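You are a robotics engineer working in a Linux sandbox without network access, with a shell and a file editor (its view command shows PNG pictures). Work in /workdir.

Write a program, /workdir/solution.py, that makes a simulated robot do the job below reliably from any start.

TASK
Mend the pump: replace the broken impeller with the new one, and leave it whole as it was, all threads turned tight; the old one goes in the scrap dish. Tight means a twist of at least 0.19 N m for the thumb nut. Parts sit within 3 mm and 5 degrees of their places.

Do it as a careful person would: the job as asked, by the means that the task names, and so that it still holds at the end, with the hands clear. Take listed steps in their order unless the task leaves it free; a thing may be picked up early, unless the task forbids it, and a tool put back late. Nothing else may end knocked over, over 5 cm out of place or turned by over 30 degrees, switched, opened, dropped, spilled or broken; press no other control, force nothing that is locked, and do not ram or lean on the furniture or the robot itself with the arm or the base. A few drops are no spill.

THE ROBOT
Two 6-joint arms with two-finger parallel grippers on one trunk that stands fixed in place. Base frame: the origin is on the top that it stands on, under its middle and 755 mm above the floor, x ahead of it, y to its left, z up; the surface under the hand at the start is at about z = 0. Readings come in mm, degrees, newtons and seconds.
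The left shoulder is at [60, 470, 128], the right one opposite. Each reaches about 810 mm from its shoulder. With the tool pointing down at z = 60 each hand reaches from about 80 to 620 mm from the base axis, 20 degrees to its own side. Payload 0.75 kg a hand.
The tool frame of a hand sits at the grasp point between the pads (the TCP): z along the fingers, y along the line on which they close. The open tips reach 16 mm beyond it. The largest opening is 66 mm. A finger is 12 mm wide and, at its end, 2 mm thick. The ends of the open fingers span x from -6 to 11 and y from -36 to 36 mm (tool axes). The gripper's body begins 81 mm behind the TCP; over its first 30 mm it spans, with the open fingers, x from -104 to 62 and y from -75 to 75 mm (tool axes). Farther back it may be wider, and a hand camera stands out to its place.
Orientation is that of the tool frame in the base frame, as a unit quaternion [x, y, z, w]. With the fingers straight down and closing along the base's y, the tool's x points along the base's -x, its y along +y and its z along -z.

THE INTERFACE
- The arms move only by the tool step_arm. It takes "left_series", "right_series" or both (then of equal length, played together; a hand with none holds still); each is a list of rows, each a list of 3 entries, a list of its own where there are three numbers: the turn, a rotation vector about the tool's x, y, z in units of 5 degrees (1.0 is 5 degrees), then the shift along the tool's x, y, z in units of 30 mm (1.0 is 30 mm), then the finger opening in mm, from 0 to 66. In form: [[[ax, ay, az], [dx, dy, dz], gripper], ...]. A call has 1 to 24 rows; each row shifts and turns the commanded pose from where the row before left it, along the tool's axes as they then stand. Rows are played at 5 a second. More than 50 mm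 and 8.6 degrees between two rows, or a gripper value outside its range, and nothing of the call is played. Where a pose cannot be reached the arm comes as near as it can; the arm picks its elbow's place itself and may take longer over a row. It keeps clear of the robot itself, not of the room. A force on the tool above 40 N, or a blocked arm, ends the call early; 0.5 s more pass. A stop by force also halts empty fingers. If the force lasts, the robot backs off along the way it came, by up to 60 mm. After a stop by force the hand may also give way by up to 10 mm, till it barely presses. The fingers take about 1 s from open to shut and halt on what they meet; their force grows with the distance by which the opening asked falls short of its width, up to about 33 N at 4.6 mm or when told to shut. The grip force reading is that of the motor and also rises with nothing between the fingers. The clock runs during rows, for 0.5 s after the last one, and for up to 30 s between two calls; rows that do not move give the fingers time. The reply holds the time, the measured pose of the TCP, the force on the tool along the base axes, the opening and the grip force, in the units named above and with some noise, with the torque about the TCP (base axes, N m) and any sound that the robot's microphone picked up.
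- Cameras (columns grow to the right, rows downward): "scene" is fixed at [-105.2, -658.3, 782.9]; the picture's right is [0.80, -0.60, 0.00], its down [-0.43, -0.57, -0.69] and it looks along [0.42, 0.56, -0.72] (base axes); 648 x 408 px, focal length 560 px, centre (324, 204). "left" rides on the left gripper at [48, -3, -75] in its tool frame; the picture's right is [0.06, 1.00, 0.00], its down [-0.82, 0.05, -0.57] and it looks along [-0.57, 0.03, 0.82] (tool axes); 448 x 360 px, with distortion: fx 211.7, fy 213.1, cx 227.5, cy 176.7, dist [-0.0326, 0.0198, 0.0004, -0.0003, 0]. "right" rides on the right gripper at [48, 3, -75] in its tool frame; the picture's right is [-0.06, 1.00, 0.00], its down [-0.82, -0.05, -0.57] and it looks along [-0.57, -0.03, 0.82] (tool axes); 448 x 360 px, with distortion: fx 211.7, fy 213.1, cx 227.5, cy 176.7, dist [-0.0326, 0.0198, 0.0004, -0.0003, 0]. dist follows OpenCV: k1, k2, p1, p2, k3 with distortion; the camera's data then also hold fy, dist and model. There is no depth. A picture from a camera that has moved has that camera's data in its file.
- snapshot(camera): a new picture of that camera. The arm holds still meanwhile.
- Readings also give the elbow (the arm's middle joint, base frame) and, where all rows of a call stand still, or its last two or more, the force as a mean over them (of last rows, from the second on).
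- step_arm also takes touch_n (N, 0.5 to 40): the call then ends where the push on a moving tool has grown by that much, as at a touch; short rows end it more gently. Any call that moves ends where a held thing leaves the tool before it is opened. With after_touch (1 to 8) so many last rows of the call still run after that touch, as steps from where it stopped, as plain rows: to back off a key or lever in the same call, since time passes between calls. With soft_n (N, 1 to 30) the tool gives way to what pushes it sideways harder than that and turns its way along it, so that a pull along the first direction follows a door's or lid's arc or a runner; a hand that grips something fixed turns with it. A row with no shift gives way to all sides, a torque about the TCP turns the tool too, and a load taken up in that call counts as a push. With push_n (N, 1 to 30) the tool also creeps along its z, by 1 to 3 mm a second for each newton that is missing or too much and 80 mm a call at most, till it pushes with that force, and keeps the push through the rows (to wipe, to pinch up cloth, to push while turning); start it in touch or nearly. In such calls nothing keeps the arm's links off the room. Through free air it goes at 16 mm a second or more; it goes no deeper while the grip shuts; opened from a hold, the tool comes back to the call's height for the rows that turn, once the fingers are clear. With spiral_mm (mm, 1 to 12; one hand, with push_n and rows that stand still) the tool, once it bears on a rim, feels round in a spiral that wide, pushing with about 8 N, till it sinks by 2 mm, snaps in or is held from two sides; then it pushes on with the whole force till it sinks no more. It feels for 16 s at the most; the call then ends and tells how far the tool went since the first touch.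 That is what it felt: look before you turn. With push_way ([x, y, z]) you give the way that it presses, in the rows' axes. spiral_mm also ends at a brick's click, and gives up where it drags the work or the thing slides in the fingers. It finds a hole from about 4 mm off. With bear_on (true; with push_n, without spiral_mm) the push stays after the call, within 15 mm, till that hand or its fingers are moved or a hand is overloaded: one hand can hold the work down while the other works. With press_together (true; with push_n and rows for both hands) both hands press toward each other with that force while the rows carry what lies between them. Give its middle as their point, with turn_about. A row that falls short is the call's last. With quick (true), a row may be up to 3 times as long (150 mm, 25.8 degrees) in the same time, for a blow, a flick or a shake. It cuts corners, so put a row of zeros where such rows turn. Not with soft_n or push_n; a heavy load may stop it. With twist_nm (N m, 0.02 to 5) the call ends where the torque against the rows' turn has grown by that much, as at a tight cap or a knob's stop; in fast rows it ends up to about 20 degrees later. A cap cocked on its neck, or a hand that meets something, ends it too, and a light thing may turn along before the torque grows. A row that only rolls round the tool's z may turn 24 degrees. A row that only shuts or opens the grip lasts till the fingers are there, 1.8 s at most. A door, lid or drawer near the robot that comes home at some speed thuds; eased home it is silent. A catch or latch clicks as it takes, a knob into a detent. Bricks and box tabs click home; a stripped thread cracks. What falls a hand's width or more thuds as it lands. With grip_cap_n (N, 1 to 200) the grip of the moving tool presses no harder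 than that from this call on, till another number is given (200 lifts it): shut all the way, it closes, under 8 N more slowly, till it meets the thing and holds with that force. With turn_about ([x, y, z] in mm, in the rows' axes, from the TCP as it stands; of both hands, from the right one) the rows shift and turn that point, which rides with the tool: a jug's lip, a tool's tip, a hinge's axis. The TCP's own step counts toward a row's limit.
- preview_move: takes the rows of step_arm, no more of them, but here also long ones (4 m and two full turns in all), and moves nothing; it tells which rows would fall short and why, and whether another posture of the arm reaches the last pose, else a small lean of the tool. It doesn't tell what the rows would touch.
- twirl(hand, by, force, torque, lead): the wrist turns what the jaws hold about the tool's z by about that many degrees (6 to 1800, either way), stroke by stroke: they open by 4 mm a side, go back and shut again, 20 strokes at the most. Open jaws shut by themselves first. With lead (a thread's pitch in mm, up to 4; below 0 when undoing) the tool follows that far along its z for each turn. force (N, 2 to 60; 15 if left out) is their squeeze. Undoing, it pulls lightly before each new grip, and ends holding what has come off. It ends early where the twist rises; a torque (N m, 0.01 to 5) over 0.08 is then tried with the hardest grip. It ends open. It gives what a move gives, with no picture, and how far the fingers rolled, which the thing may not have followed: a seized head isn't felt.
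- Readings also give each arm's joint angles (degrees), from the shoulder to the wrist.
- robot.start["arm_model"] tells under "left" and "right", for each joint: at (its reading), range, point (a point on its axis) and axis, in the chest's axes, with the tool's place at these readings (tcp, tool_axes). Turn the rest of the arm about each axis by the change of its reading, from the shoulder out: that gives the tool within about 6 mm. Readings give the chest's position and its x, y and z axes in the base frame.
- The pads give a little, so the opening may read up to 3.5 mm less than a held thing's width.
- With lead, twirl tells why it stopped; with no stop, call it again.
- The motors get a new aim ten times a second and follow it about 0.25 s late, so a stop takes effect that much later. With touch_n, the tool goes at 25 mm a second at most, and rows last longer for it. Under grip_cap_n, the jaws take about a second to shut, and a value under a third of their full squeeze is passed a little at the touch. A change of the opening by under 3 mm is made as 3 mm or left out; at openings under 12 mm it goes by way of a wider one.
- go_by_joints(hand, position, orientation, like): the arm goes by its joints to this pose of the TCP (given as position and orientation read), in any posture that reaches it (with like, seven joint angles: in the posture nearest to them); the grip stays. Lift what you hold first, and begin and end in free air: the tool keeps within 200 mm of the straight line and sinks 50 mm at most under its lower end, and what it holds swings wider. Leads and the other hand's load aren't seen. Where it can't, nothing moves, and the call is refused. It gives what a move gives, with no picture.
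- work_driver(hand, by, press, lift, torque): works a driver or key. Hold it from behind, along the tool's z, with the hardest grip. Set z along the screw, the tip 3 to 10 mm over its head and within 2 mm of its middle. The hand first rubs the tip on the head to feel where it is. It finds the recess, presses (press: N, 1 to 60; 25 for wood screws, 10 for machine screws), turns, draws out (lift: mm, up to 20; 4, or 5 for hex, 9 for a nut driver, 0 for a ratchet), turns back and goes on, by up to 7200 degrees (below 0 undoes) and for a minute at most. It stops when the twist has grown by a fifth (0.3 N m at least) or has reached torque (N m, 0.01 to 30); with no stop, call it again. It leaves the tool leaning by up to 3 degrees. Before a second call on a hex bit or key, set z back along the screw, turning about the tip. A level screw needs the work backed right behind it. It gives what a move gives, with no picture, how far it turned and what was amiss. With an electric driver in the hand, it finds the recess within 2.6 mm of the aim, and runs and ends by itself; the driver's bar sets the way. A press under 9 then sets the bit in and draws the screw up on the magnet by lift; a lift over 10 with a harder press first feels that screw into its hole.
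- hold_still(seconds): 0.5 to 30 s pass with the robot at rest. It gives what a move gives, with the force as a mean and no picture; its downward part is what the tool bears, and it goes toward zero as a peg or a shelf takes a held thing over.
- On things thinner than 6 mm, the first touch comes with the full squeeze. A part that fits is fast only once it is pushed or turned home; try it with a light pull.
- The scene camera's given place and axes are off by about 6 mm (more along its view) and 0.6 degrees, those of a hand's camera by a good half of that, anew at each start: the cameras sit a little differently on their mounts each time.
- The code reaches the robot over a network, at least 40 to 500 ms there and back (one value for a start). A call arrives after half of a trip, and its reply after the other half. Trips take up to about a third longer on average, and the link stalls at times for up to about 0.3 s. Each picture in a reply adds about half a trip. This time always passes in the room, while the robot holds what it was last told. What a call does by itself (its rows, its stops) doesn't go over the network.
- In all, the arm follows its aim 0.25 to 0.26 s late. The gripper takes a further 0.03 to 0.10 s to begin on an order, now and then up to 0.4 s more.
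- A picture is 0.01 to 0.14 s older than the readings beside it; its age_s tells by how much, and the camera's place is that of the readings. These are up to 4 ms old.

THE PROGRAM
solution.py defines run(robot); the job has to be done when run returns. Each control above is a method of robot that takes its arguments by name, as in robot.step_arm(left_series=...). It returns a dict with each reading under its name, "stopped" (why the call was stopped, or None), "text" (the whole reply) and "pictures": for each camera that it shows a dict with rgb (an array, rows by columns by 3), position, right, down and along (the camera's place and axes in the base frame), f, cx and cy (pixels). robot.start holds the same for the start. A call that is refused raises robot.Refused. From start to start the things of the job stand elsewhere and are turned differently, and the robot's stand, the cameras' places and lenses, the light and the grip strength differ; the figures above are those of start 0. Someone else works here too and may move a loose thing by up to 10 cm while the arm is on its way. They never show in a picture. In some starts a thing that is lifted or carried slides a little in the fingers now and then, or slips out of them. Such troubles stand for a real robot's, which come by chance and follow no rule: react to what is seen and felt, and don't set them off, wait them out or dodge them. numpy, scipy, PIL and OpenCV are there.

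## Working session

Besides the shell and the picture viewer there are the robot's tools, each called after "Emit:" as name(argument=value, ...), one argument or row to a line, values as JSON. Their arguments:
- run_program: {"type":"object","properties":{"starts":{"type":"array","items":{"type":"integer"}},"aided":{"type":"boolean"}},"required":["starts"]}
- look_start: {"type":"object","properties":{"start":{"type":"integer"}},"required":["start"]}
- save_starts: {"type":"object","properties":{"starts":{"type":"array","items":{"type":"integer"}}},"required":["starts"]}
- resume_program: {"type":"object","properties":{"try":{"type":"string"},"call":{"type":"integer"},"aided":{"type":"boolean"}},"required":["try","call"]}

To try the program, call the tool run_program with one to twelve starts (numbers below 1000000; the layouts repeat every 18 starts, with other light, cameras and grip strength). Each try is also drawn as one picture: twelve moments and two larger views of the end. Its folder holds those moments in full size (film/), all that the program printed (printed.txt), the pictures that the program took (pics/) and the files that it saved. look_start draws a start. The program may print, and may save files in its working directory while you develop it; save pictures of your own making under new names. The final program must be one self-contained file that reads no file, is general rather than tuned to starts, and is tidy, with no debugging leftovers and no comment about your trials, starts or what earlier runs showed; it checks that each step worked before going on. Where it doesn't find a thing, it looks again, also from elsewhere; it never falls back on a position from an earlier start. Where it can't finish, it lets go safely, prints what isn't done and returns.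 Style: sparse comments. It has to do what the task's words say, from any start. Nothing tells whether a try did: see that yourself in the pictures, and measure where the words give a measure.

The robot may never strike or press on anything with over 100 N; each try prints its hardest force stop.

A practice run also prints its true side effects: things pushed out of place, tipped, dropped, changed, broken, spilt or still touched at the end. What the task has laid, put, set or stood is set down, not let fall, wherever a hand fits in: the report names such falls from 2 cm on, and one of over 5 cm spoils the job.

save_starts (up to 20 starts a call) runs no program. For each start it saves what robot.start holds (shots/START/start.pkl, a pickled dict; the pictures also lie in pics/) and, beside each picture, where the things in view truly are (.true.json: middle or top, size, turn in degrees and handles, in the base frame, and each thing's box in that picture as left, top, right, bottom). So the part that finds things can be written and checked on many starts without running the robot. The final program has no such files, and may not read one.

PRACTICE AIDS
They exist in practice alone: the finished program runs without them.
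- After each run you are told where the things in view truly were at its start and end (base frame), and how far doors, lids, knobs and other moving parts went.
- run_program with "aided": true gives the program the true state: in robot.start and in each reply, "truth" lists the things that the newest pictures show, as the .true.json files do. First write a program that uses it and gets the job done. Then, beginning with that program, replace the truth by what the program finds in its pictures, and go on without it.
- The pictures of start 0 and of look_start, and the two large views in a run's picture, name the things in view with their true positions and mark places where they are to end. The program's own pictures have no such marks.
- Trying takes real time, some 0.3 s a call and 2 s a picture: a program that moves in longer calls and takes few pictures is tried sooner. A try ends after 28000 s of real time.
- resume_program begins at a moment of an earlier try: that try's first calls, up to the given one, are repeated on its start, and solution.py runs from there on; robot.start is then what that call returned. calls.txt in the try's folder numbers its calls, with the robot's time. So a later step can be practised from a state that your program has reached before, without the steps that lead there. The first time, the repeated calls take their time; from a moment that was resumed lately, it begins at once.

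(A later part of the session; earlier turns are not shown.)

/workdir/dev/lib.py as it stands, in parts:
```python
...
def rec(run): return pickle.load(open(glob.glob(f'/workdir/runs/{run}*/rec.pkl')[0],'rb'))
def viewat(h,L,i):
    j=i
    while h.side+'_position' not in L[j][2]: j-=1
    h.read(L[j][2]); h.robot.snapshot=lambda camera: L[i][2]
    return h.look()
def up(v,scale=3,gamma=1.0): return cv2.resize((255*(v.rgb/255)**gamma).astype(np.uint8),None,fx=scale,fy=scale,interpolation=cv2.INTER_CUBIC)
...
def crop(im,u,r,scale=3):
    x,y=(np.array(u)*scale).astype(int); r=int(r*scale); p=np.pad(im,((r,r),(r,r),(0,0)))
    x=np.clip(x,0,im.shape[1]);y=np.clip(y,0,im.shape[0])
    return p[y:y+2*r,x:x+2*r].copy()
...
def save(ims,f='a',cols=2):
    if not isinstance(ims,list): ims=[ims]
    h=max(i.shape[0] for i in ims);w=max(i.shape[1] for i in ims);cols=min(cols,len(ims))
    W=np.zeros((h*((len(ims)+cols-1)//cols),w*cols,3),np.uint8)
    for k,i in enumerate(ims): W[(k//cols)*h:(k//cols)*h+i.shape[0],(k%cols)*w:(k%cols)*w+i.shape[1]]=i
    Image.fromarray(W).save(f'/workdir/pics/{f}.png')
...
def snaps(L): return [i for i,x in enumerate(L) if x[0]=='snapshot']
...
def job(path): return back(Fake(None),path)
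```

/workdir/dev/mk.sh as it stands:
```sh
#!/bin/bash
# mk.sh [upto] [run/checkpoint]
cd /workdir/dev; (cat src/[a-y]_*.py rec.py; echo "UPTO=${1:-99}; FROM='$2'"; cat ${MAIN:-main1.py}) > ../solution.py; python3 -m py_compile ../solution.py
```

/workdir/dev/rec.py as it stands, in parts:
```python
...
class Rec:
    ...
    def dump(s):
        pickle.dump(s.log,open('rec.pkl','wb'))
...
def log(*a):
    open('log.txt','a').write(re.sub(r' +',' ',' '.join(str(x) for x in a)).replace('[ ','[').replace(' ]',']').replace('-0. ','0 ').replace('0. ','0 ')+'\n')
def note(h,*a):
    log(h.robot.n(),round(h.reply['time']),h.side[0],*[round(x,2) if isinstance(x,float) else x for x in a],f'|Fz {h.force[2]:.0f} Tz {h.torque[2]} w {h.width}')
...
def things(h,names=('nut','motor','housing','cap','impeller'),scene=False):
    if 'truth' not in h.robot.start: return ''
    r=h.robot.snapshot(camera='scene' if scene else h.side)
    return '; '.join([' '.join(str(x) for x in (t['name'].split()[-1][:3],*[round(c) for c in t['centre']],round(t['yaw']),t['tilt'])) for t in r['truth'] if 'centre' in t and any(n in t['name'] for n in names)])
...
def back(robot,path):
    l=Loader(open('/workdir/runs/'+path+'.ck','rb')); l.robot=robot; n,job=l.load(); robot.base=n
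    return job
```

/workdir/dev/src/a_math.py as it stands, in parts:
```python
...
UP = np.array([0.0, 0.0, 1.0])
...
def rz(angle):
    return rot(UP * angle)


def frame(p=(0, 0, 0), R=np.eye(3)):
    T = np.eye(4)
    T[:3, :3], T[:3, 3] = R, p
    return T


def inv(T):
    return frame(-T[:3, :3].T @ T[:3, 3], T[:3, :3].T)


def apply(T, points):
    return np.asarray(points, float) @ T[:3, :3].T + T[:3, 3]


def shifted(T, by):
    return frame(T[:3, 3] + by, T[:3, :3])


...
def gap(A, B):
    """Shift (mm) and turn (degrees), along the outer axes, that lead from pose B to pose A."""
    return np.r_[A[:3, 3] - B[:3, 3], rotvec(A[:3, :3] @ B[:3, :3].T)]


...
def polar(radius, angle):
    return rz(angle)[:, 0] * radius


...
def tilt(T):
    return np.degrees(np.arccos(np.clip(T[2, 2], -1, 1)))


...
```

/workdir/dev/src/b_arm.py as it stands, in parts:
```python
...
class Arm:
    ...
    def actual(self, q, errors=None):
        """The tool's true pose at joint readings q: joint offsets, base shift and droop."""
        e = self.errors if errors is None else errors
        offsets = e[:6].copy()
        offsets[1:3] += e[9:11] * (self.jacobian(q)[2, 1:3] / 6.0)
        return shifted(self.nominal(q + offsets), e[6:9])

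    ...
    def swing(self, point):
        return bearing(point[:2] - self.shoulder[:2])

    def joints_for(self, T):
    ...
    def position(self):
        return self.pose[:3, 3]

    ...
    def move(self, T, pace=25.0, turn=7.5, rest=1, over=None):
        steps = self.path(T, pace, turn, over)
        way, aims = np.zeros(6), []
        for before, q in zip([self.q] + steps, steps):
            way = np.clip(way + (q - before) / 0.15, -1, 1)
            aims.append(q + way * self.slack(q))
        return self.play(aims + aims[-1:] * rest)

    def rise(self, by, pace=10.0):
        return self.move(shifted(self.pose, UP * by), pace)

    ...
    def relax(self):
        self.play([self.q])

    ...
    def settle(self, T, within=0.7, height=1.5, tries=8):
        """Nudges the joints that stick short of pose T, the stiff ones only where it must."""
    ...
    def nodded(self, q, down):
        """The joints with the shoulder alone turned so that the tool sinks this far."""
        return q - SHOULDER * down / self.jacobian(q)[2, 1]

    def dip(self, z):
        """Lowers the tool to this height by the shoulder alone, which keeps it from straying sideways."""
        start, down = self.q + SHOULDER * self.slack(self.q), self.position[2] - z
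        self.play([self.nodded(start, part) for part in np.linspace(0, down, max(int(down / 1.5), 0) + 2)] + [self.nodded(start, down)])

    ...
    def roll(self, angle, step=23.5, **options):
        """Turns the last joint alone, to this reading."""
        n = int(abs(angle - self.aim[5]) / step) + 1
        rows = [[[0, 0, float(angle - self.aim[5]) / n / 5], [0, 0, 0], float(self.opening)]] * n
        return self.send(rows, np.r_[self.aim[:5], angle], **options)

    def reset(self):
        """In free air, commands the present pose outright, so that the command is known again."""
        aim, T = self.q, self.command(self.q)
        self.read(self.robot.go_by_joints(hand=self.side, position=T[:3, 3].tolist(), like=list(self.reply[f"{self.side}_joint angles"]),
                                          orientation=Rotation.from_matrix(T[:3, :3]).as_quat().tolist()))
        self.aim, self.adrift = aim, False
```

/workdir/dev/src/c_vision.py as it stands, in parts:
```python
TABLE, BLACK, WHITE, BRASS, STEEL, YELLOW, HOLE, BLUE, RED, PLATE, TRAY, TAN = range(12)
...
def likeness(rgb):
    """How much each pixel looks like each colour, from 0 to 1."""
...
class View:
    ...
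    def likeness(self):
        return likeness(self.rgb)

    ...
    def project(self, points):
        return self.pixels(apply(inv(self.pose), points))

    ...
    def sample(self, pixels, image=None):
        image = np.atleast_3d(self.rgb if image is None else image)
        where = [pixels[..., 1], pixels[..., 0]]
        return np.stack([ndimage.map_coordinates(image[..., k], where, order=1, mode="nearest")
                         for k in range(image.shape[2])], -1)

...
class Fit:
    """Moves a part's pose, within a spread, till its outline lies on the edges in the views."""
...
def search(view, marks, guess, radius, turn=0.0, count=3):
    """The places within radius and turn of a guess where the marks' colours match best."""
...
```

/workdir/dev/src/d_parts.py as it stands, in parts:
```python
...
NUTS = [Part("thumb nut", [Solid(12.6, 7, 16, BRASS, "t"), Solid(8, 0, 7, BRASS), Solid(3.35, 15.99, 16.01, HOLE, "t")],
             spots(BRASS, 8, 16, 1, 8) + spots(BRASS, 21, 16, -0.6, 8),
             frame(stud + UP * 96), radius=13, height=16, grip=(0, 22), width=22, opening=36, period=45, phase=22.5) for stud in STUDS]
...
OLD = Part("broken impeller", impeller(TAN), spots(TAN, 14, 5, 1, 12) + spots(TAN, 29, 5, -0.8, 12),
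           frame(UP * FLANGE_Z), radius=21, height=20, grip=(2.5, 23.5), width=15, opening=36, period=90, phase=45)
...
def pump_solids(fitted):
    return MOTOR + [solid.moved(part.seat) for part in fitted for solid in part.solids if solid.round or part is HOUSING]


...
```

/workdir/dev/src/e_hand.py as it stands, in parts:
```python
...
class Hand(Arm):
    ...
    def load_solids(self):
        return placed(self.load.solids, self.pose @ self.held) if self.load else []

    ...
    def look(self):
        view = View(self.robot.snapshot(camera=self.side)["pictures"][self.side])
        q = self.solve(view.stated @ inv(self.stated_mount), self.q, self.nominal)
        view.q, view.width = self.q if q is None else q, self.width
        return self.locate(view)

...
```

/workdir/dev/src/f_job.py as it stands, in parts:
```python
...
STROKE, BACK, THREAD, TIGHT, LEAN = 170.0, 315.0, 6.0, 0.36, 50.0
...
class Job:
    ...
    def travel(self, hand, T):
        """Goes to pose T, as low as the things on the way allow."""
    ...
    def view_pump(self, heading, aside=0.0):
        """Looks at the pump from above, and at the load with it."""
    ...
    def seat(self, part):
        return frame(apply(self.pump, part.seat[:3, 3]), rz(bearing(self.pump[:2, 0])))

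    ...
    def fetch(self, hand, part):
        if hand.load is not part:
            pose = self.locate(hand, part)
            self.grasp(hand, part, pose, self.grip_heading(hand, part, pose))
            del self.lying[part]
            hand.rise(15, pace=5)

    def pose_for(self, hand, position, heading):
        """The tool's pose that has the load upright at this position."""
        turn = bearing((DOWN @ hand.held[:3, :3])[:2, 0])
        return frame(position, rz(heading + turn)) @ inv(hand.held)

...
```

```bash
cd /workdir/runs; cut -c1-210 018_start0/log.txt
```

```text
=== CHECKPOINT 0 call 0 time 0.0 find the pump
15 15 r mount 1.0 [0.07 -1.94 -1.23 -0.06 0.15 0.25] |Fz -7 Tz -0.06 w 66.0
18 19 r sighted 409 0.94 [-0.25 0.33 -4.11 -0.16 0.63 -0.12] |Fz -8 Tz 0.01 w 66.0
20 22 r sighted 457 0.97 [-2.86 0.73 0.18 0.78 1.19 -0.07] |Fz 6 Tz 0.07 w 66.0
22 25 r sighted 371 0.96 [0.68 0.43 1.7 0.23 0.42 0.03] |Fz 3 Tz 0.09 w 66.0
24 30 r sighted 275 0.98 [-0.68 -1.28 -0.44 0.1 -0.09 0.05] |Fz -4 Tz -0.06 w 66.0
26 33 r sighted 384 0.96 [-0.06 0.12 0.11 -0.08 0.12 0.03] |Fz -3 Tz 0.0 w 66.0
28 35 r sighted 441 0.93 [0.34 0.12 -0.47 0.14 -0.1 0.03] |Fz 2 Tz 0.01 w 66.0
30 39 r sighted 261 0.92 [-0.04 0.17 0.45 -0.13 0 0.06] |Fz -5 Tz -0.05 w 66.0
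32 41 r sighted 442 0.97 [-0.05 -0.27 -0.2 0.15 0.2 -0.06] |Fz -4 Tz -0.02 w 66.0
34 45 r sighted 301 0.95 [-0.06 0.09 0.17 0.06 0.09 -0.05] |Fz 3 Tz -0.05 w 66.0
36 47 r sighted 463 0.96 [-0.13 -0.13 -0.17 -0.17 -0.05 0.11] |Fz -5 Tz -0.01 w 66.0
36 47 r calibrated [0 0.7 -0.24 -2.19 2.06 1.71 0 0 -0.45 0.31 0.27] [-1.12 -0.36 -0.55 -0.17 0.23 0.04] 2.24 [229.88 -115.26 0.] |Fz -5 Tz -0.01 w 66.0
=== CHECKPOINT 1 call 36 time 46.6 find the new impeller
49 70 l mount 1.0 [-4.06 0.19 3.82 -0.12 0.13 -0.19] |Fz 7 Tz 0.03 w 66.0
52 73 l sighted 65 0.93 [-3.14 -2.96 0.76 0.43 -0.13 -0.71] |Fz 5 Tz -0.06 w 66.0
54 76 l sighted 75 0.88 [0.15 -0.98 0.58 0.1 1.03 0.37] |Fz 5 Tz 0.06 w 66.0
56 80 l sighted 93 0.98 [0.04 -0.75 -0.41 1.25 0.76 -0.23] |Fz 6 Tz 0.02 w 66.0
58 84 l sighted 77 0.96 [0.3 -1.83 0.65 -0.34 -0.98 0.42] |Fz -6 Tz -0.02 w 66.0
60 87 l sighted 121 0.96 [0.08 -0.98 0.37 0.16 -0.27 -0.05] |Fz -0 Tz 0.02 w 66.0
62 88 l sighted 45 0.61 [0.43 -0.1 -0.76 -0.92 0.73 0.3] |Fz -2 Tz 0.0 w 66.0
64 92 l sighted 93 0.97 [-0.18 -0.1 -0.19 0.95 -0.25 0.05] |Fz 6 Tz -0.03 w 66.0
66 95 l sighted 72 1.0 [0.44 -0.53 -0.49 0.54 0.34 -0.12] |Fz -10 Tz -0.04 w 66.0
66 95 l calibrated [0 -0.65 0.51 2.39 -1.26 0.36 0 0 -1.23 -0.3 0.07] [-0.4 0.01 -0.22 0.09 0.21 -0.] 2.63 [302.84 136.05 6.] |Fz -10 Tz -0.04 w 66.0
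=== CHECKPOINT 2 call 67 time 100.7 take a thumb nut off
70 106 r pump 462 0.95 [0.1 0.12 -0.29 0 0.05 0.] |Fz -3 Tz -0.06 w 66.0
70 106 r over seat thumb nut 37 0.95 0.01 |Fz -3 Tz -0.06 w 66.0
109 181 r park thumb nut [345. -270 0.] |Fz -8 Tz 0.02 w 22.2
112 189 r in hand thumb nut 44 0.89 [-1.2 -0.4 0 0 0 0.] 48 0.97 [0.4 -0.3 -2.2 -0.5 -0.2 -0.] |Fz 7 Tz 0.0 w 22.2
116 196 r sunk 6 [1.41 -0.04 -1.92 0.12 -0.51 -0.32] |Fz 18 Tz -0.07 w 22.2
=== CHECKPOINT 3 call 119 time 199.3 take a thumb nut off
122 203 r pump 456 0.94 [0.3 -0.08 0.15 0 -0.02 -0.06] |Fz -1 Tz 0.01 w 66.0
122 203 r over seat thumb nut 26 0.87 -0.22 |Fz -1 Tz 0.01 w 66.0
163 281 r park thumb nut [390 -370 0.] |Fz -9 Tz 0.0 w 22.0
167 294 r in hand thumb nut 44 0.92 [-0.2 -0.2 0 0 0 0.] 44 0.92 [0.6 -0.2 -1.3 -0.2 -0.5 -0.] |Fz 5 Tz 0.08 w 22.0
171 300 r sunk 6 [0.85 0.63 -1.63 0.08 -0.23 0.08] |Fz 20 Tz 0.01 w 22.0
=== CHECKPOINT 4 call 174 time 304.0 take a thumb nut off
177 308 r pump 439 0.94 [0.34 0.51 0.14 -0.01 -0.01 -0.53] |Fz -1 Tz -0.03 w 66.0
177 308 r over seat thumb nut 47 0.96 -0.26 |Fz -1 Tz -0.03 w 66.0
217 385 r park thumb nut [370 -430 0.] |Fz -8 Tz -0.02 w 22.2
221 398 r in hand thumb nut 46 0.93 [-0.6 -0.2 0 0 0 0.] 47 0.94 [0.1 -0.2 -0.9 0 0 0.] |Fz 1 Tz 0.12 w 22.2
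224 402 r sunk 3 [0.52 0.26 -0.75 0.09 -0.01 0.22] |Fz 15 Tz -0.01 w 22.2
=== CHECKPOINT 5 call 227 time 405.9 take the housing off
230 410 r pump 452 0.95 [0.28 -0.06 -0.13 -0.02 -0.06 0.3] |Fz -6 Tz 0.02 w 66.0
230 410 r over seat housing 248 0.98 0.39 |Fz -6 Tz 0.02 w 66.0
236 418 r take housing [3.24 -0.4 64.73] |Fz -1 Tz -0.01 w 29.0
237 422 r park housing [295. -530 0.] |Fz -9 Tz -0.01 w 29.0
239 427 r in hand housing 277 0.87 [0 -0.2 0 0 0 -0.] 275 0.86 [0.1 -0.3 0 0.1 0 -0.] |Fz -2 Tz 0.01 w 29.0
243 433 r sunk 6 [0.68 -0.33 -1.39 -0.12 -0.35 0.01] |Fz 27 Tz 0.01 w 29.0
=== CHECKPOINT 6 call 246 time 436.8 take the shaft cap off
249 442 l pump 209 0.82 [-5.26 0.42 0.14 0.37 0.34 0.37] 81.32 |Fz -1 Tz -0.22 w 66.0
252 444 l pump 246 0.79 [-0.05 0.21 0.55 -0.1 0.15 -0.05] 80.85 |Fz -0 Tz -0.28 w 66.0
259 454 l sunk 6 [-0.01 -1.64 -3.02 -0.53 0.04 0.22] |Fz 7 Tz 0.05 w 0.0
260 456 l pressed [1.96 -5.98 -3.43 -2.33 -0.35 0.51] |Fz 15 Tz -0.34 w 0.0
263 462 r pump 312 0.76 [-0.46 -0.36 0.3 0 -0.02 0.23] |Fz -5 Tz 0.0 w 66.0
263 462 r over seat shaft cap 30 0.97 -0.36 |Fz -5 Tz 0.0 w 66.0
268 468 r take shaft cap [2.65 -0.6 19.39] |Fz 9 Tz 0.01 w 14.3
274 474 r park shaft cap [375. -315. 0.] |Fz -8 Tz -0.01 w 14.3
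276 489 r in hand shaft cap 27 1.0 [-0.7 -0.2 0 0 0 0.] 27 1.0 [-0.8 -0.2 0 -0.1 -0.5 0.] |Fz 6 Tz -0.01 w 14.3
280 495 r sunk 6 [0.63 1.35 -2.1 0.37 -0.29 0.03] |Fz 17 Tz 0.06 w 14.3
=== CHECKPOINT 7 call 283 time 498.4 put the broken impeller in the scrap dish
286 502 r pump 345 0.86 [0.28 0.59 -0.39 -0.13 0.07 -0.28] |Fz -4 Tz -0.05 w 66.0
286 502 r over seat broken impeller 60 0.76 0.03 |Fz -4 Tz -0.05 w 66.0
293 510 r take broken impeller [2.14 0.34 22.54] |Fz 8 Tz -0.03 w 16.3
301 526 r dish [-1.1 -0.34] |Fz -2 Tz -0.06 w 15.8
303 530 r in hand broken impeller 59 0.98 [-0.7 -0.8 0 -0.1 0.1 1.6] 61 1.0 [-0.3 -0.6 -0.7 -1.4 0.1 0.8] |Fz 7 Tz 0.03 w 15.8
306 535 r sunk 3 [0.14 0.99 -0.96 0.01 -0.17 -0.15] |Fz 22 Tz -0.03 w 15.8
314 548 r dish [-0.1 0.09] |Fz 4 Tz 0.05 w 65.8
319 559 r found broken impeller 80 0.95 [-0.09 -0.86 -0.74] 152 0.9 [0.03 0 0.1 0.5] |Fz -2 Tz 0.06 w 65.8
=== CHECKPOINT 8 call 319 time 558.6 bring the new impeller within reach
319 484 l relay [200 60 6.] |Fz -9 Tz -0.02 w 65.6
326 571 l found new impeller 88 0.93 [0.24 0.02 0.38] 178 0.94 [-0.09 -0.03 -0.39 0.07] |Fz -8 Tz -0.03 w 65.6
330 577 l take new impeller [3.2 0.47 21.82] |Fz 9 Tz 0.07 w 40.5
333 583 l in hand new impeller 41 0.37 [-0.4 0.1 0 0 0 0.7] 47 0.41 [-3.7 0.1 2.8 0 -5.2 0.7] |Fz -2 Tz -0.03 w 40.5
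336 588 l sunk 3 [-0.16 -0.59 0.48 -0.29 -0.14 -0.07] |Fz 9 Tz 0.01 w 40.5
=== CHECKPOINT 9 call 341 time 597.3 fit the new impeller
348 609 r found new impeller 82 0.98 [4.68 0.12 2.09] 166 0.97 [0.09 -0.02 -0.01 0.07] |Fz -3 Tz -0.03 w 65.8
352 614 r take new impeller [1.85 0.05 22.04] |Fz 8 Tz 0.0 w 40.5
355 619 r pump 214 0.91 [0.3 -0.2 0.23 0.12 -0.12 0.08] |Fz 2 Tz 0.07 w 40.5
355 619 r in hand new impeller 78 0.96 [-0.8 -0.2 0 0 -0.2 1.] 79 0.96 [-0.6 -0.1 -0.4 -0.4 -0.4 0.7] |Fz 2 Tz 0.07 w 40.5
364 630 r dipped [0 0.] [-0.58 -0.42 -8.12 1. 1.94] |Fz 2 Tz 0.03 w 40.5
367 634 r sunk 3 [-0.45 0.7 0.28 -0.09 -0.1 0.05] |Fz 18 Tz 0.02 w 40.5
372 639 r pump 399 0.92 [-0.07 0.11 -0.08 -0.08 0.03 -0.05] |Fz -8 Tz -0.02 w 66.0
372 639 r over seat new impeller 52 0.81 1.5 |Fz -8 Tz -0.02 w 66.0
=== CHECKPOINT 10 call 372 time 639.2 fit the shaft cap
377 647 r found shaft cap 34 0.85 [-0.41 0.04 -0.8] 71 0.88 [0.25 -0.33 -1.26 0.01] |Fz -3 Tz 0.03 w 66.0
381 652 r take shaft cap [2.39 -0.66 18.32] |Fz 3 Tz -0.01 w 15.0
384 657 r pump 289 0.92 [0.06 0.16 -0.11 0.01 -0.01 0.05] |Fz -5 Tz -0.05 w 15.0
384 657 r in hand shaft cap 28 0.97 [-1.2 -0.1 0 0 0 0.] 29 1.0 [-0.8 -0.1 -0.7 -0.1 0 0.] |Fz -5 Tz -0.05 w 15.0
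390 666 r dipped [0 0.] [0.28 -0.02 -6. -0.7 0.54] |Fz -1 Tz -0.04 w 15.0
391 668 r pushed 10 [0.49 -0.1 -1.31 -0.69 0.44] True |Fz 14 Tz 0.01 w 15.0
397 673 r pump 406 0.91 [0.07 -0.32 0.15 -0.02 0.06 -0.08] |Fz -7 Tz -0.02 w 66.0
397 673 r over seat shaft cap 28 0.88 0.18 |Fz -7 Tz -0.02 w 66.0
=== CHECKPOINT 11 call 397 time 672.9 fit the housing
402 682 r found housing 247 0.99 [-0.38 0.4 -0.57] 491 0.98 [-0.17 0.12 -0.26 0.01] |Fz -0 Tz 0.05 w 66.0
406 688 r take housing [2.47 -0.23 64.64] |Fz 11 Tz 0.05 w 29.0
410 696 r pump 148 0.84 [-0.32 0 0.5 0.08 -0.01 -0.] |Fz -8 Tz -0.01 w 29.0
410 696 r in hand housing 205 0.65 [0.3 -0.3 0 0 0.1 -0.2] 206 0.66 [0.3 -0.3 -0.1 0.1 0.1 -0.2] |Fz -8 Tz -0.01 w 29.0
419 706 r settled 6 [0.13 -0.4 0.5 -0.07 0.25 0.11] |Fz -5 Tz 0.03 w 29.0
420 708 r dipped [0 0.] [-0.06 0.23 -8.51 -0.88 0.3] |Fz 1 Tz -0.01 w 29.0
423 713 r sunk 3 [0.51 0.38 -0.24 0.11 -0.11 0.05] |Fz 14 Tz 0.02 w 29.0
428 717 r pump 455 0.94 [0.66 -0.03 -0.31 -0.06 0.27 -0.02] |Fz 1 Tz 0.02 w 66.0
428 717 r over seat housing 250 0.98 0.58 |Fz 1 Tz 0.02 w 66.0
=== CHECKPOINT 12 call 428 time 717.4 turn a thumb nut tight
433 727 r found thumb nut 43 0.87 [-0.47 -0.44 0.04] 91 0.94 [-0.08 0.3 -0.47 -0.] |Fz -7 Tz 0.08 w 66.0
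442 746 r pump 267 0.89 [-0.41 -0.13 -0.25 -0.07 -0.16 -0.] |Fz -4 Tz -0.05 w 22.0
442 746 r in hand thumb nut 34 0.71 [-0.7 -0.2 0 0 0 0.] 34 0.72 [-1.6 -0.2 1.4 -0.2 1.1 0.] |Fz -4 Tz -0.05 w 22.0
451 756 r settled 6 [-0.19 -0.28 -0.62 0.33 -0.22 -0.25] |Fz 2 Tz 0.02 w 22.0
452 758 r dipped [0 0.] [0.22 0.45 -0.27 -0.39 -0.5] |Fz 9 Tz 0.03 w 22.0
453 762 r started -0.06 [1.51 -0.21 6.67] |Fz 13 Tz 0.06 w 22.0
459 775 r pump 398 0.86 [-0.11 -0.04 0.18 0.11 0.13 0.09] |Fz 3 Tz -0.03 w 66.0
459 775 r over seat thumb nut |Fz 3 Tz -0.03 w 66.0
462 785 r pump 382 0.88 [0.33 -0.01 0.1 -0.18 -0.03 -0.] |Fz 2 Tz -0.01 w 66.0
462 785 r over seat thumb nut |Fz 2 Tz -0.01 w 66.0
465 791 r pump 402 0.9 [0.12 0.42 -0.05 0.26 -0.01 -0.09] |Fz 3 Tz -0.03 w 66.0
465 791 r over seat thumb nut |Fz 3 Tz -0.03 w 66.0
465 791 r TROUBLE the thumb nut isn't on the pump |Fz 3 Tz -0.03 w 66.0
466 796 r STOP stopped in row 21 (right hand): the force on the tool passed its limit at 40 N (the readin |Fz -1 Tz 0.0 w 65.8
466 796 r TROUBLE the right arm was stopped on its way |Fz -1 Tz 0.0 w 65.8
469 801 r STOP stopped in row 11 (right hand): the force on the tool passed its limit at 50 N (the readin |Fz -2 Tz -0.01 w 66.0
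469 801 r TROUBLE the right arm was stopped on its way |Fz -2 Tz -0.01 w 66.0
475 810 r spotted thumb nut 23 0.82 [101.92 101.65 0.07] |Fz -1 Tz 0.01 w 66.0
480 818 r found thumb nut 49 1.0 [0.22 0.52 1.04] 100 1.0 [-0.06 0.08 0.44 -0.] |Fz 4 Tz -0.03 w 66.0
485 824 r corners |Fz 0 Tz 0.02 w 23.1
492 835 r pump 291 0.89 [-1.04 -0.2 0.31 -0.22 -0.58 0.03] |Fz 3 Tz 0.0 w 22.2
492 835 r in hand thumb nut 32 0.68 [-0.1 -0.1 0 0 0 -0.] 33 0.71 [-1.3 -0.1 1.8 -0.2 1.5 -0.] |Fz 3 Tz 0.0 w 22.2
497 842 r dipped [0 0.] [-0.31 0.05 -0.97 0.08 -0.26] |Fz 6 Tz 0.0 w 22.2
498 846 r started -1.11 [-0.13 0.1 4.93] |Fz 6 Tz 0.04 w 22.2
504 859 r pump 422 0.89 [1.42 -0.04 -0.37 0.21 0.59 0.07] |Fz -1 Tz 0.0 w 66.0
504 859 r over seat thumb nut 60 0.88 5.32 |Fz -1 Tz 0.0 w 66.0
536 925 r STOP stopped in row 9 (right hand): the torque grew by the amount asked; the commanded pose is |Fz 6 Tz -0.21 w 22.0
536 925 r down 0.95 107.31 |Fz 6 Tz -0.21 w 22.0
539 928 r twists [0.24 0.41 0.45] |Fz -0 Tz 0.44 w 22.0
545 933 r pump 441 0.93 [0.83 -0.39 0.02 -0.18 -0.08 -0.61] |Fz 2 Tz 0.02 w 66.0
545 933 r over seat thumb nut 32 1.0 -0.21 |Fz 2 Tz 0.02 w 66.0
=== CHECKPOINT 13 call 545 time 933.1 turn a thumb nut tight
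551 945 r found thumb nut 42 0.85 [-0.5 -0.31 -0.02] 91 0.93 [0.02 0.29 -0.49 -0.] |Fz -7 Tz -0.03 w 66.0
561 965 r pump 278 0.95 [-0.57 0.18 -0.04 -0.04 -0.2 0.36] |Fz -5 Tz -0.03 w 22.0
561 965 r in hand thumb nut 30 0.65 [0.1 -0.1 0 0 0 -0.] 33 0.71 [-1.1 -0.1 1.9 -0.5 1.6 -0.] |Fz -5 Tz -0.03 w 22.0
568 975 r dipped [0 0.] [-0.64 0 0.11 -0.28 -0.18] |Fz 8 Tz -0.05 w 22.0
569 978 r started -0.98 [-0.63 -0.31 6.13] |Fz 9 Tz 0.03 w 22.0
575 992 r pump 421 0.93 [0.68 0.07 0.02 0.14 0.08 0.14] |Fz -3 Tz -0.03 w 66.0
575 992 r over seat thumb nut |Fz -3 Tz -0.03 w 66.0
578 1001 r pump 390 0.87 [0.27 -0.08 0.08 -0.15 0.05 -0.07] |Fz -4 Tz 0.05 w 66.0
578 1001 r over seat thumb nut 39 0.73 5.56 |Fz -4 Tz 0.05 w 66.0
612 1078 r STOP stopped in row 10 (right hand): the torque grew by the amount asked; the commanded pose is |Fz -3 Tz -0.26 w 22.0
612 1078 r down 1.18 112.24 |Fz -3 Tz -0.26 w 22.0
622 1087 r twists [0.35 0.33 0.42 0.37] |Fz -0 Tz 0.38 w 22.0
628 1093 r pump 451 0.94 [-3.73 -0.03 -0.05 0.16 0.13 -0.43] |Fz 2 Tz -0.02 w 66.0
628 1093 r over seat thumb nut |Fz 2 Tz -0.02 w 66.0
630 1095 r pump 428 0.94 [-0.01 0.31 -0.32 0.12 -0.11 -0.01] |Fz -1 Tz -0.04 w 66.0
630 1095 r over seat thumb nut 31 0.82 -0.2 |Fz -1 Tz -0.04 w 66.0
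=== CHECKPOINT 14 call 630 time 1095.4 turn a thumb nut tight
635 1104 r found thumb nut 39 0.8 [0.45 -0.68 -0.02] 89 0.91 [0.13 0.74 -1.21 -0.] |Fz -4 Tz 0.04 w 66.0
645 1124 r pump 308 0.98 [-0.46 -0.3 0.57 -0.27 -0.14 0.15] |Fz -5 Tz -0.03 w 22.0
645 1124 r in hand thumb nut 27 0.63 [0.6 -0.2 0 0 0 0.] 35 0.78 [0.4 -0.2 0.7 -1.5 2.8 0.] |Fz -5 Tz -0.03 w 22.0
653 1135 r dipped [0 0.] [-0.43 -0.24 -2.77 -0.56 -0.91] |Fz 4 Tz -0.05 w 22.2
654 1138 r started -2.1 [-0.49 -0.16 2.14] |Fz 5 Tz 0.0 w 22.2
656 1144 r TROUBLE the thumb nut missed its thread |Fz -8 Tz -0.02 w 22.0
660 1149 r pump 307 0.98 [1.61 -0.32 -0.23 0.02 -0.05 -0.47] |Fz -3 Tz 0.0 w 22.0
660 1149 r in hand thumb nut 34 0.69 [-3. -0.1 0.1 0 0 -0.] 43 0.87 [0.3 0.2 -4.3 0.1 0.2 -0.] |Fz -3 Tz 0.0 w 22.0
664 1155 r dipped [0 0.] [-0.55 0.02 -0.63 -1.11 -1.15] |Fz 8 Tz -0.06 w 22.0
665 1159 r started -3.08 [-1.18 0.1 3.3] |Fz 2 Tz 0.03 w 22.2
671 1172 r pump 430 0.89 [0.36 -0.63 -0.31 0.16 0.13 -0.27] |Fz -5 Tz -0.07 w 66.0
671 1172 r over seat thumb nut 36 0.93 5.23 |Fz -5 Tz -0.07 w 66.0
699 1237 r STOP stopped in row 9 (right hand): the torque grew by the amount asked; the commanded pose is |Fz -0 Tz -0.31 w 22.0
699 1237 r down 0.86 106.89 |Fz -0 Tz -0.31 w 22.0
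703 1240 r twists [0.25 0.34 0.43 0.45] |Fz 3 Tz 0.46 w 22.0
709 1246 r pump 429 0.85 [-0.01 -1.71 0.38 -0.14 -0.01 0.08] |Fz -4 Tz 0.02 w 66.0
709 1246 r over seat thumb nut 26 0.89 0.0 |Fz -4 Tz 0.02 w 66.0
=== CHECKPOINT 15 call 709 time 1246.3 check the work
715 1256 r dish [0 0.] |Fz -2 Tz -0.03 w 66.0
719 1262 r found broken impeller 77 0.94 [-0.02 -0.06 -0.12] 150 0.91 [0.06 0.04 0.16 0.5] |Fz 4 Tz 0.09 w 66.0
721 1265 r pump 462 0.93 [0.11 -0.28 -0.41 0.19 0 0.07] |Fz -5 Tz -0.05 w 66.0
721 1265 r over seat housing 178 0.98 0.58 |Fz -5 Tz -0.05 w 66.0
724 1267 r pump 467 0.92 [-0.02 0.22 0.22 -0.02 0.08 -0.] |Fz -6 Tz 0.04 w 66.0
724 1267 r over seat thumb nut 28 0.8 -0.02 |Fz -6 Tz 0.04 w 66.0
726 1268 r pump 467 0.92 [0.03 0.09 -0.16 0.01 -0.05 -0.03] |Fz 3 Tz -0.01 w 66.0
726 1268 r over seat thumb nut 28 0.91 -0.35 |Fz 3 Tz -0.01 w 66.0
728 1269 r pump 467 0.92 [0 -0.1 0.09 -0.01 0.02 0.02] |Fz 1 Tz -0.02 w 66.0
728 1269 r over seat thumb nut 66 0.96 -0.01 |Fz 1 Tz -0.02 w 66.0
=== CHECKPOINT 16 call 728 time 1269.3 end
DONE
tally [40 25 5 3 1 1 2]
```

```bash
cd /workdir/runs; for s in 1 2 5 8; do echo "#### $s"; sed -n '/CHECKPOINT 7/,$p' 018_start$s/log.txt | cut -c1-170 | head -14; done; grep -n -B6 -A12 LOST 018_start2/log.txt | cut -c1-260; cat ../dev/lib.py
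```

```text
#### 1
=== CHECKPOINT 7 call 277 time 541.9 put the broken impeller in the scrap dish
280 546 r pump 358 0.82 [0.44 0.51 -0.35 -0.01 0.29 -0.14] |Fz -5 Tz 0.02 w 65.8
280 546 r over seat broken impeller 59 0.75 0.25 |Fz -5 Tz 0.02 w 65.8
286 554 r take broken impeller [2.24 0.38 23.32] |Fz 2 Tz 0.0 w 16.4
293 568 r dish [-1.47 -1.03] |Fz -0 Tz -0.05 w 16.1
295 572 r in hand broken impeller 41 0.69 [-1.8 -1.5 0 0.1 -0.1 1.1] 52 0.85 [-0.3 -0.8 -2.7 -0.4 -0.9 1.6] |Fz 7 Tz 0.03 w 16.1
298 578 r sunk 3 [0.26 0.92 1.8 0.3 -0.3 -0.24] |Fz 24 Tz -0.22 w 16.1
306 593 r dish [-0.22 0.34] |Fz 1 Tz 0.01 w 66.1
324 635 r TROUBLE the broken impeller can't be found |Fz 5 Tz -0.06 w 66.1
342 680 r TROUBLE the broken impeller can't be found |Fz 2 Tz -0.04 w 66.1
360 724 r TROUBLE the broken impeller can't be found |Fz -3 Tz 0.01 w 66.1
378 769 r TROUBLE the broken impeller can't be found |Fz 3 Tz -0.08 w 66.1
GAVE UP put the broken impeller in the scrap dish
tally [26 3 3 1]
#### 2
=== CHECKPOINT 7 call 294 time 546.3 put the broken impeller in the scrap dish
297 552 r pump 333 0.87 [-0.19 0.12 -0.15 0.17 -0.09 0.04] |Fz -1 Tz 0.01 w 65.9
297 552 r over seat broken impeller 41 0.66 -0.52 |Fz -1 Tz 0.01 w 65.9
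304 560 r take broken impeller [3.31 -0.3 23.85] |Fz -1 Tz -0.01 w 15.1
311 575 r dish [0 2.5] |Fz 2 Tz -0.07 w 15.0
313 579 r in hand broken impeller 50 0.86 [-1. -0.6 0 -0.2 0.1 0.] 62 0.99 [-0.9 -0.5 -0.3 -1.6 0.5 -0.6] |Fz 4 Tz 0.03 w 15.0
316 584 r sunk 3 [0.9 1.03 -0.26 0.06 -0.13 -0.12] |Fz 32 Tz -0.08 w 14.8
324 598 r dish [0 0.] |Fz 3 Tz -0.01 w 65.9
343 643 r TROUBLE the broken impeller can't be found |Fz 0 Tz -0.04 w 65.9
361 684 r TROUBLE the broken impeller can't be found |Fz 0 Tz -0.05 w 65.9
379 726 r TROUBLE the broken impeller can't be found |Fz -1 Tz -0.07 w 65.9
397 768 r TROUBLE the broken impeller can't be found |Fz 1 Tz -0.07 w 65.9
GAVE UP put the broken impeller in the scrap dish
tally [29 3 3]
#### 5
=== CHECKPOINT 7 call 296 time 609.4 put the broken impeller in the scrap dish
299 616 r pump 375 0.9 [0.05 0.04 0.25 -0.08 -0.01 -0.59] |Fz -7 Tz -0.03 w 66.1
299 616 r over seat broken impeller 30 0.55 9.01 |Fz -7 Tz -0.03 w 66.1
305 626 r take broken impeller [3.28 -0.27 22.55] |Fz 7 Tz 0.0 w 16.3
312 640 r dish [-0.64 0.16] |Fz 6 Tz 0.09 w 16.0
314 645 r in hand broken impeller 46 0.84 [-2. -0.1 0 0.1 -0.1 0.2] 57 0.97 [-1.5 0.3 -1.3 -0.9 -0.8 0.5] |Fz 6 Tz 0.01 w 16.0
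317 652 r sunk 3 [1.28 0.76 0.29 0.04 -0.47 0.13] |Fz 20 Tz -0.05 w 16.0
325 667 r dish [0 0.] |Fz -1 Tz -0.03 w 65.7
343 712 r TROUBLE the broken impeller can't be found |Fz 3 Tz -0.02 w 65.7
361 760 r TROUBLE the broken impeller can't be found |Fz 2 Tz -0.06 w 65.7
379 808 r TROUBLE the broken impeller can't be found |Fz 2 Tz 0.01 w 65.7
397 855 r TROUBLE the broken impeller can't be found |Fz -2 Tz -0.08 w 65.7
GAVE UP put the broken impeller in the scrap dish
tally [14 15 2 2]
#### 8
=== CHECKPOINT 7 call 280 time 563.9 put the broken impeller in the scrap dish
283 569 r pump 393 0.92 [-0.22 -0.62 -0.05 0.06 -0.12 -0.51] |Fz -4 Tz -0.03 w 65.9
283 569 r over seat broken impeller 59 0.75 -0.04 |Fz -4 Tz -0.03 w 65.9
289 578 r take broken impeller [3.07 0.02 23.44] |Fz 10 Tz -0.06 w 17.1
296 592 r dish [-0.03 -1.06] |Fz -4 Tz 0.08 w 16.4
298 596 r in hand broken impeller 64 1.0 [-0.4 1.2 0 -0.1 0 -1.1] 64 1.0 [-0.4 1.2 0 -0.9 0.2 -1.7] |Fz 7 Tz -0.1 w 16.2
301 602 r sunk 3 [1.42 1.43 0.41 0.35 -0.45 -0.1] |Fz 26 Tz -0.06 w 16.0
309 618 r dish [-0.25 0.75] |Fz 3 Tz -0.02 w 65.9
328 665 r TROUBLE the broken impeller can't be found |Fz -1 Tz -0.03 w 65.9
346 710 r TROUBLE the broken impeller can't be found |Fz 1 Tz -0.04 w 65.9
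364 754 r TROUBLE the broken impeller can't be found |Fz -4 Tz -0.04 w 65.9
382 799 r TROUBLE the broken impeller can't be found |Fz 1 Tz -0.09 w 65.9
GAVE UP put the broken impeller in the scrap dish
tally [22 9 1 1]
26-=== CHECKPOINT 2 call 69 time 107.7 take a thumb nut off
27-72 112 r pump 467 0.94 [0.01 0.2 -0.25 0.1 0.04 -0.01] |Fz -3 Tz -0.03 w 65.9
28-72 112 r over seat thumb nut 39 1.0 -0.13 |Fz -3 Tz -0.03 w 65.9
29-111 191 r park thumb nut [385. -355. 0.] |Fz -8 Tz -0.02 w 22.3
30-112 194 r STOP stopped in row 11 (right hand): the held thing left the tool; the commanded pose is now th |Fz -2 Tz -0.03 w 0.0
31-112 194 r TROUBLE the thumb nut slipped out |Fz -2 Tz -0.03 w 0.0
32:113 194 r LOST [362.45 -175.76 162.39] mot 299 -129 52 -105 0; imp 275 110 16 -90 0; hou 297 -128 90 -105 0; cap 299 -129 83 -105 0; nut 408 -245 8 -151 180; nut 290 -77 104 -105 0; nut 265 -168 104 -105 0; imp 299 -129 66 -105 0 |Fz -2 Tz -0.03 w 0.0
33-117 203 r spotted thumb nut 29 0.81 [48.48 -71.11 -0.38] |Fz 11 Tz 0.1 w 65.7
34-121 210 r found thumb nut 35 0.76 [2.23 -3.5 -1.04] 73 0.81 [1.09 -1.68 -4.36 0.01] |Fz -2 Tz -0.03 w 65.5
35-126 218 r park thumb nut [385. -355. 0.] |Fz -8 Tz -0.04 w 22.1
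36-128 222 r in hand thumb nut 26 0.59 [-0.4 -0.3 0 0 0 -0.] 36 0.77 [-1.9 0 3.4 -2.6 8. 0.] |Fz -2 Tz 0.11 w 22.1
37-133 230 r sunk 9 [-0.41 -0.19 -7.49 -0.31 0.27 -0.12] |Fz 17 Tz 0.01 w 22.1
38-=== CHECKPOINT 3 call 136 time 233.2 take a thumb nut off
39-139 237 r pump 438 0.91 [0.09 -0.27 0.23 -0.06 -0.04 0.37] |Fz -4 Tz -0.05 w 65.9
40-139 237 r over seat thumb nut 37 0.94 0.05 |Fz -4 Tz -0.05 w 65.9
41-176 314 r park thumb nut [370 -420 0.] |Fz -8 Tz 0.03 w 22.1
42-180 327 r in hand thumb nut 37 0.79 [-0.3 -0.3 0 0 0 0.] 42 0.89 [0.6 -0.3 -1.3 -0.1 0 -0.] |Fz 6 Tz 0.01 w 22.1
43-184 334 r sunk 6 [1.12 0.76 -2.07 0.06 -0.19 -0.07] |Fz 22 Tz 0.04 w 22.1
44-=== CHECKPOINT 4 call 187 time 337.5 take a thumb nut off
import glob,pickle,sys,os
for f in sorted(glob.glob('/workdir/dev/src/[a-y]_*.py')): exec(compile(open(f).read(),f,'exec'))
from PIL import Image
np.set_printoptions(precision=2, suppress=True, linewidth=200)
class Fake:
    def __init__(s,start): s.start=start
def rec(run): return pickle.load(open(glob.glob(f'/workdir/runs/{run}*/rec.pkl')[0],'rb'))
def viewat(h,L,i):
    j=i
    while h.side+'_position' not in L[j][2]: j-=1
    h.read(L[j][2]); h.robot.snapshot=lambda camera: L[i][2]
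    return h.look()
def up(v,scale=3,gamma=1.0): return cv2.resize((255*(v.rgb/255)**gamma).astype(np.uint8),None,fx=scale,fy=scale,interpolation=cv2.INTER_CUBIC)
def dots(im,u,scale=3,col=(0,255,0)):
    for x,y in (np.asarray(u).reshape(-1,2)+0.5)*scale-0.5:
        if abs(x)<1e4 and abs(y)<1e4: cv2.circle(im,(int(round(x)),int(round(y))),1,col,-1)
    return im
def showfit(f,v,scale=3,im=None):
    im=up(v,scale) if im is None else im; k=0
    for view,P,n,found,w in f.marks:
        g=f.good[k:k+len(P)]>.3; k+=len(P)
        if view is v:
            u=v.project(apply(f.pose,P)); dots(im,u[g],scale); dots(im,u[~g],scale,(255,0,255))
    return im
def showmodel(v,solids,scale=3,im=None,col=(0,255,0)):
    im=up(v,scale) if im is None else im
    S=placed(solids,inv(v.pose))
    for s in S:
        s2=Solid(s.size,s.low,s.high,s.colour,'tbs',s.at); P,_=s2.outline(3/212)
        P=P[cast(S,P/P[:,2:])[0]>P[:,2]-.5]; dots(im,v.pixels(P),scale,col)
    return im
def crop(im,u,r,scale=3):
    x,y=(np.array(u)*scale).astype(int); r=int(r*scale); p=np.pad(im,((r,r),(r,r),(0,0)))
    x=np.clip(x,0,im.shape[1]);y=np.clip(y,0,im.shape[0])
    return p[y:y+2*r,x:x+2*r].copy()
def label(im,t): return cv2.putText(np.ascontiguousarray(im),str(t),(3,14),0,0.45,(0,255,255),1)
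def save(ims,f='a',cols=2):
    if not isinstance(ims,list): ims=[ims]
    h=max(i.shape[0] for i in ims);w=max(i.shape[1] for i in ims);cols=min(cols,len(ims))
    W=np.zeros((h*((len(ims)+cols-1)//cols),w*cols,3),np.uint8)
    for k,i in enumerate(ims): W[(k//cols)*h:(k//cols)*h+i.shape[0],(k%cols)*w:(k%cols)*w+i.shape[1]]=i
    Image.fromarray(W).save(f'/workdir/pics/{f}.png')
def ck(path):
    n,ds,more=pickle.load(open('/workdir/runs/'+path+'.ck','rb')); hs=[]
    for d in ds:
        h=Hand.__new__(Hand); h.__dict__.update(d); h.robot=Fake(None); hs.append(h)
    return hs,more
def snaps(L): return [i for i,x in enumerate(L) if x[0]=='snapshot']
def circle(vs,Ps,r,z,cin,cout,c=(0,0),reach=3,sel=None,fixz=False):
    """fit radius and height of a circle edge; sel(view,normal3d,eye)->mask"""
    for it in range(4):
        F=[]
        for v,P in zip(vs,Ps):
            a=np.linspace(0,2*np.pi,90,endpoint=False); n3=np.c_[np.cos(a),np.sin(a),0*a]; X=n3*r+[*c,z]
            u=v.project(apply(P,X)); nn=unit(v.project(apply(P,X+.1*n3))-u); t=unit(np.roll(u,1,0)-np.roll(u,-1,0)); n=t[:,::-1]*[1,-1]; n*=np.sign((n*nn).sum(1))[:,None]
            eye=apply(inv(P),v.pose[:3,3]); facing=((eye-X)*n3).sum(1)>0
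            f,w=v.find_edges(u,n,np.full(90,cin),np.full(90,cout),reach if it<2 else 2)
            w=w*v.shows(u)*({None:1,'near':facing,'far':~facing}[sel]); F.append((v,P,n3,n,f,w))
        res=lambda x: np.concatenate([((v.project(apply(P,n3*x[0]+[*c,x[1]]))-f)*n).sum(1)*w for v,P,n3,n,f,w in F]+[[(x[1]-z)*(100 if fixz else 0)]])
        s=least_squares(res,[r,z],loss='cauchy',f_scale=.4); r,z=s.x
    return np.round([r,z,np.abs(s.fun[s.fun!=0]).mean(),sum(f[5].sum() for f in F)],2)
exec(compile(open('/workdir/dev/rec.py').read().replace('def rec','def rec_'),'rec.py','exec'))
def note(*a): pass
def job(path): return back(Fake(None),path)
```

```bash
cd /workdir/dev; cat > t31.py <<'E'
from lib import *
ims=[]
for s,n in ((1,306),(2,324),(5,325),(8,309)):
    J=job(f'018_start{s}/7'); L=rec(f'018_start{s}'); h=J.right
    S=[i for i in snaps(L) if i>n][:1]
    for i in S:
        v=viewat(h,L,i); t=[t for t in L[i][2]['truth'] if 'broken' in t['name']][0]
        P=frame([*t['centre'][:2],4]); u=v.project(P[:3,3])
        res=search(v,OLD.marks,P,25,0,2)
        print(s,i,[(round(a,2),b[:2,3]) for a,b in res], v.sample(v.project(np.array([P[:3,3]+polar(14,a)+UP*3 for a in range(0,360,60)]))).round().tolist())
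        ims.append(crop(up(v),u,70)); ims.append(crop(cv2.resize((np.dstack([v.likeness[RED],v.likeness[TAN],v.likeness[TABLE]])*255).astype(np.uint8),None,fx=3,fy=3),u,70))
save(ims,'a',4)
E
python3 t31.py
```

```text
1 308 [(0.29, array([ 232., -296.])), (0.16, array([ 224., -310.]))] [[69.0, 13.0, 6.0], [80.0, 37.0, 19.0], [89.0, 58.0, 33.0], [91.0, 60.0, 33.0], [116.0, 68.0, 40.0], [99.0, 20.0, 12.0]]
2 327 [(0.25, array([ 244., -359.])), (0.24, array([ 260., -359.]))] [[81.0, 57.0, 40.0], [127.0, 79.0, 53.0], [166.0, 115.0, 81.0], [101.0, 55.0, 27.0], [100.0, 66.0, 40.0], [17.0, 8.0, 3.0]]
5 327 [(0.19, array([ 324., -314.])), (0.18, array([ 338., -308.]))] [[53.0, 36.0, 21.0], [91.0, 61.0, 34.0], [163.0, 84.0, 73.0], [131.0, 75.0, 61.0], [94.0, 65.0, 41.0], [63.0, 44.0, 29.0]]
8 312 [(0.25, array([ 220., -333.])), (0.2, array([ 228., -351.]))] [[47.0, 25.0, 11.0], [86.0, 64.0, 45.0], [88.0, 59.0, 41.0], [106.0, 76.0, 54.0], [109.0, 82.0, 57.0], [101.0, 76.0, 54.0]]
```

View /workdir/pics/a.png

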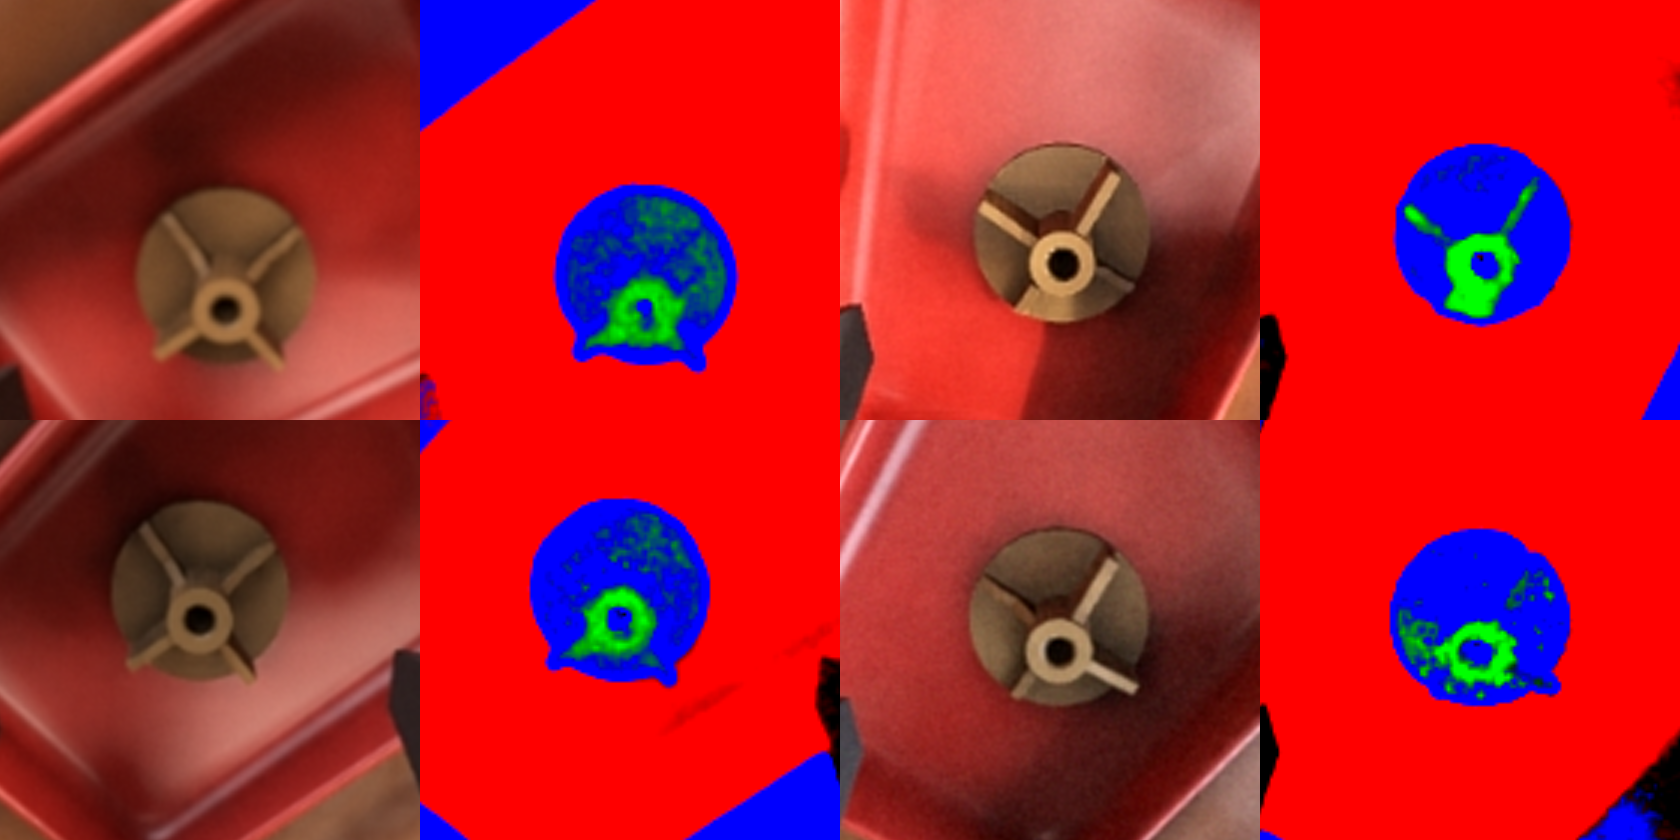

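```bash
cd /workdir/dev; cat > exp11.py <<'E'
def run(robot):
    robot=Rec(robot)
    try:
        job=back(robot,FROM); hand=job.right; nut=NUTS[0]
        job.fetch(hand,nut)
        heading = hand.swing(job.seat(nut)[:3, 3]) + STROKE - 3
        for off in [(0,0),(1.2,0),(-1.2,0),(0,1.2),(0,-1.2),(2.2,0),(-2.2,0),(0,2.2),(0,-2.2),(0,0)]:
            job.view_pump(heading)
            offset=rz(heading)@np.r_[off,0]
            T = job.pose_for(hand, job.seat(nut)[:3, 3] + UP * 7 + offset, heading)
            job.travel(hand, shifted(T, UP * 15))
            above = hand.actual(hand.nodded(hand.joints_for(T), -4.0))
            hand.move(above, pace=3); hand.settle(above, 0.45); hand.dip(T[2, 3] - 4.5)
            where=lambda: np.round(rz(-heading)@gap(hand.pose @ hand.held, job.seat(nut))[:3],2)
            note(hand,'OFF',off,'dipped',where())
            for a in (-85,0,85,STROKE):
                hand.roll(a); note(hand,'  roll',a,where())
            def stud():
                v=hand.look(); f=Fit([v],pump_solids(job.fitted),job.pump,(2,2,4,3,3,1),hand.load_solids())
                return round(f.count),round(f.score,2),apply(inv(hand.pose)@f.pose,nut.seat[:3,3]),round(tilt(f.pose),1)
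            note(hand,'  before',*stud(),things(hand,('nut','motor')))
            hand.relax(); hand.dip(hand.position[2]) if 0 else None
            z=hand.position[2]; hand.rise(6,pace=2)
            note(hand,'  after',hand.position[2]-z,*stud(),things(hand,('nut','motor')))
            hand.dip(z); hand.roll(-STROKE); hand.rise(15,pace=3); hand.reset()
    except Exception:
        log(traceback.format_exc()); print('failed')
    finally:
        robot.dump()
E
MAIN=exp11.py ./mk.sh 99 018_start0/12
```

```text
(no output)
```

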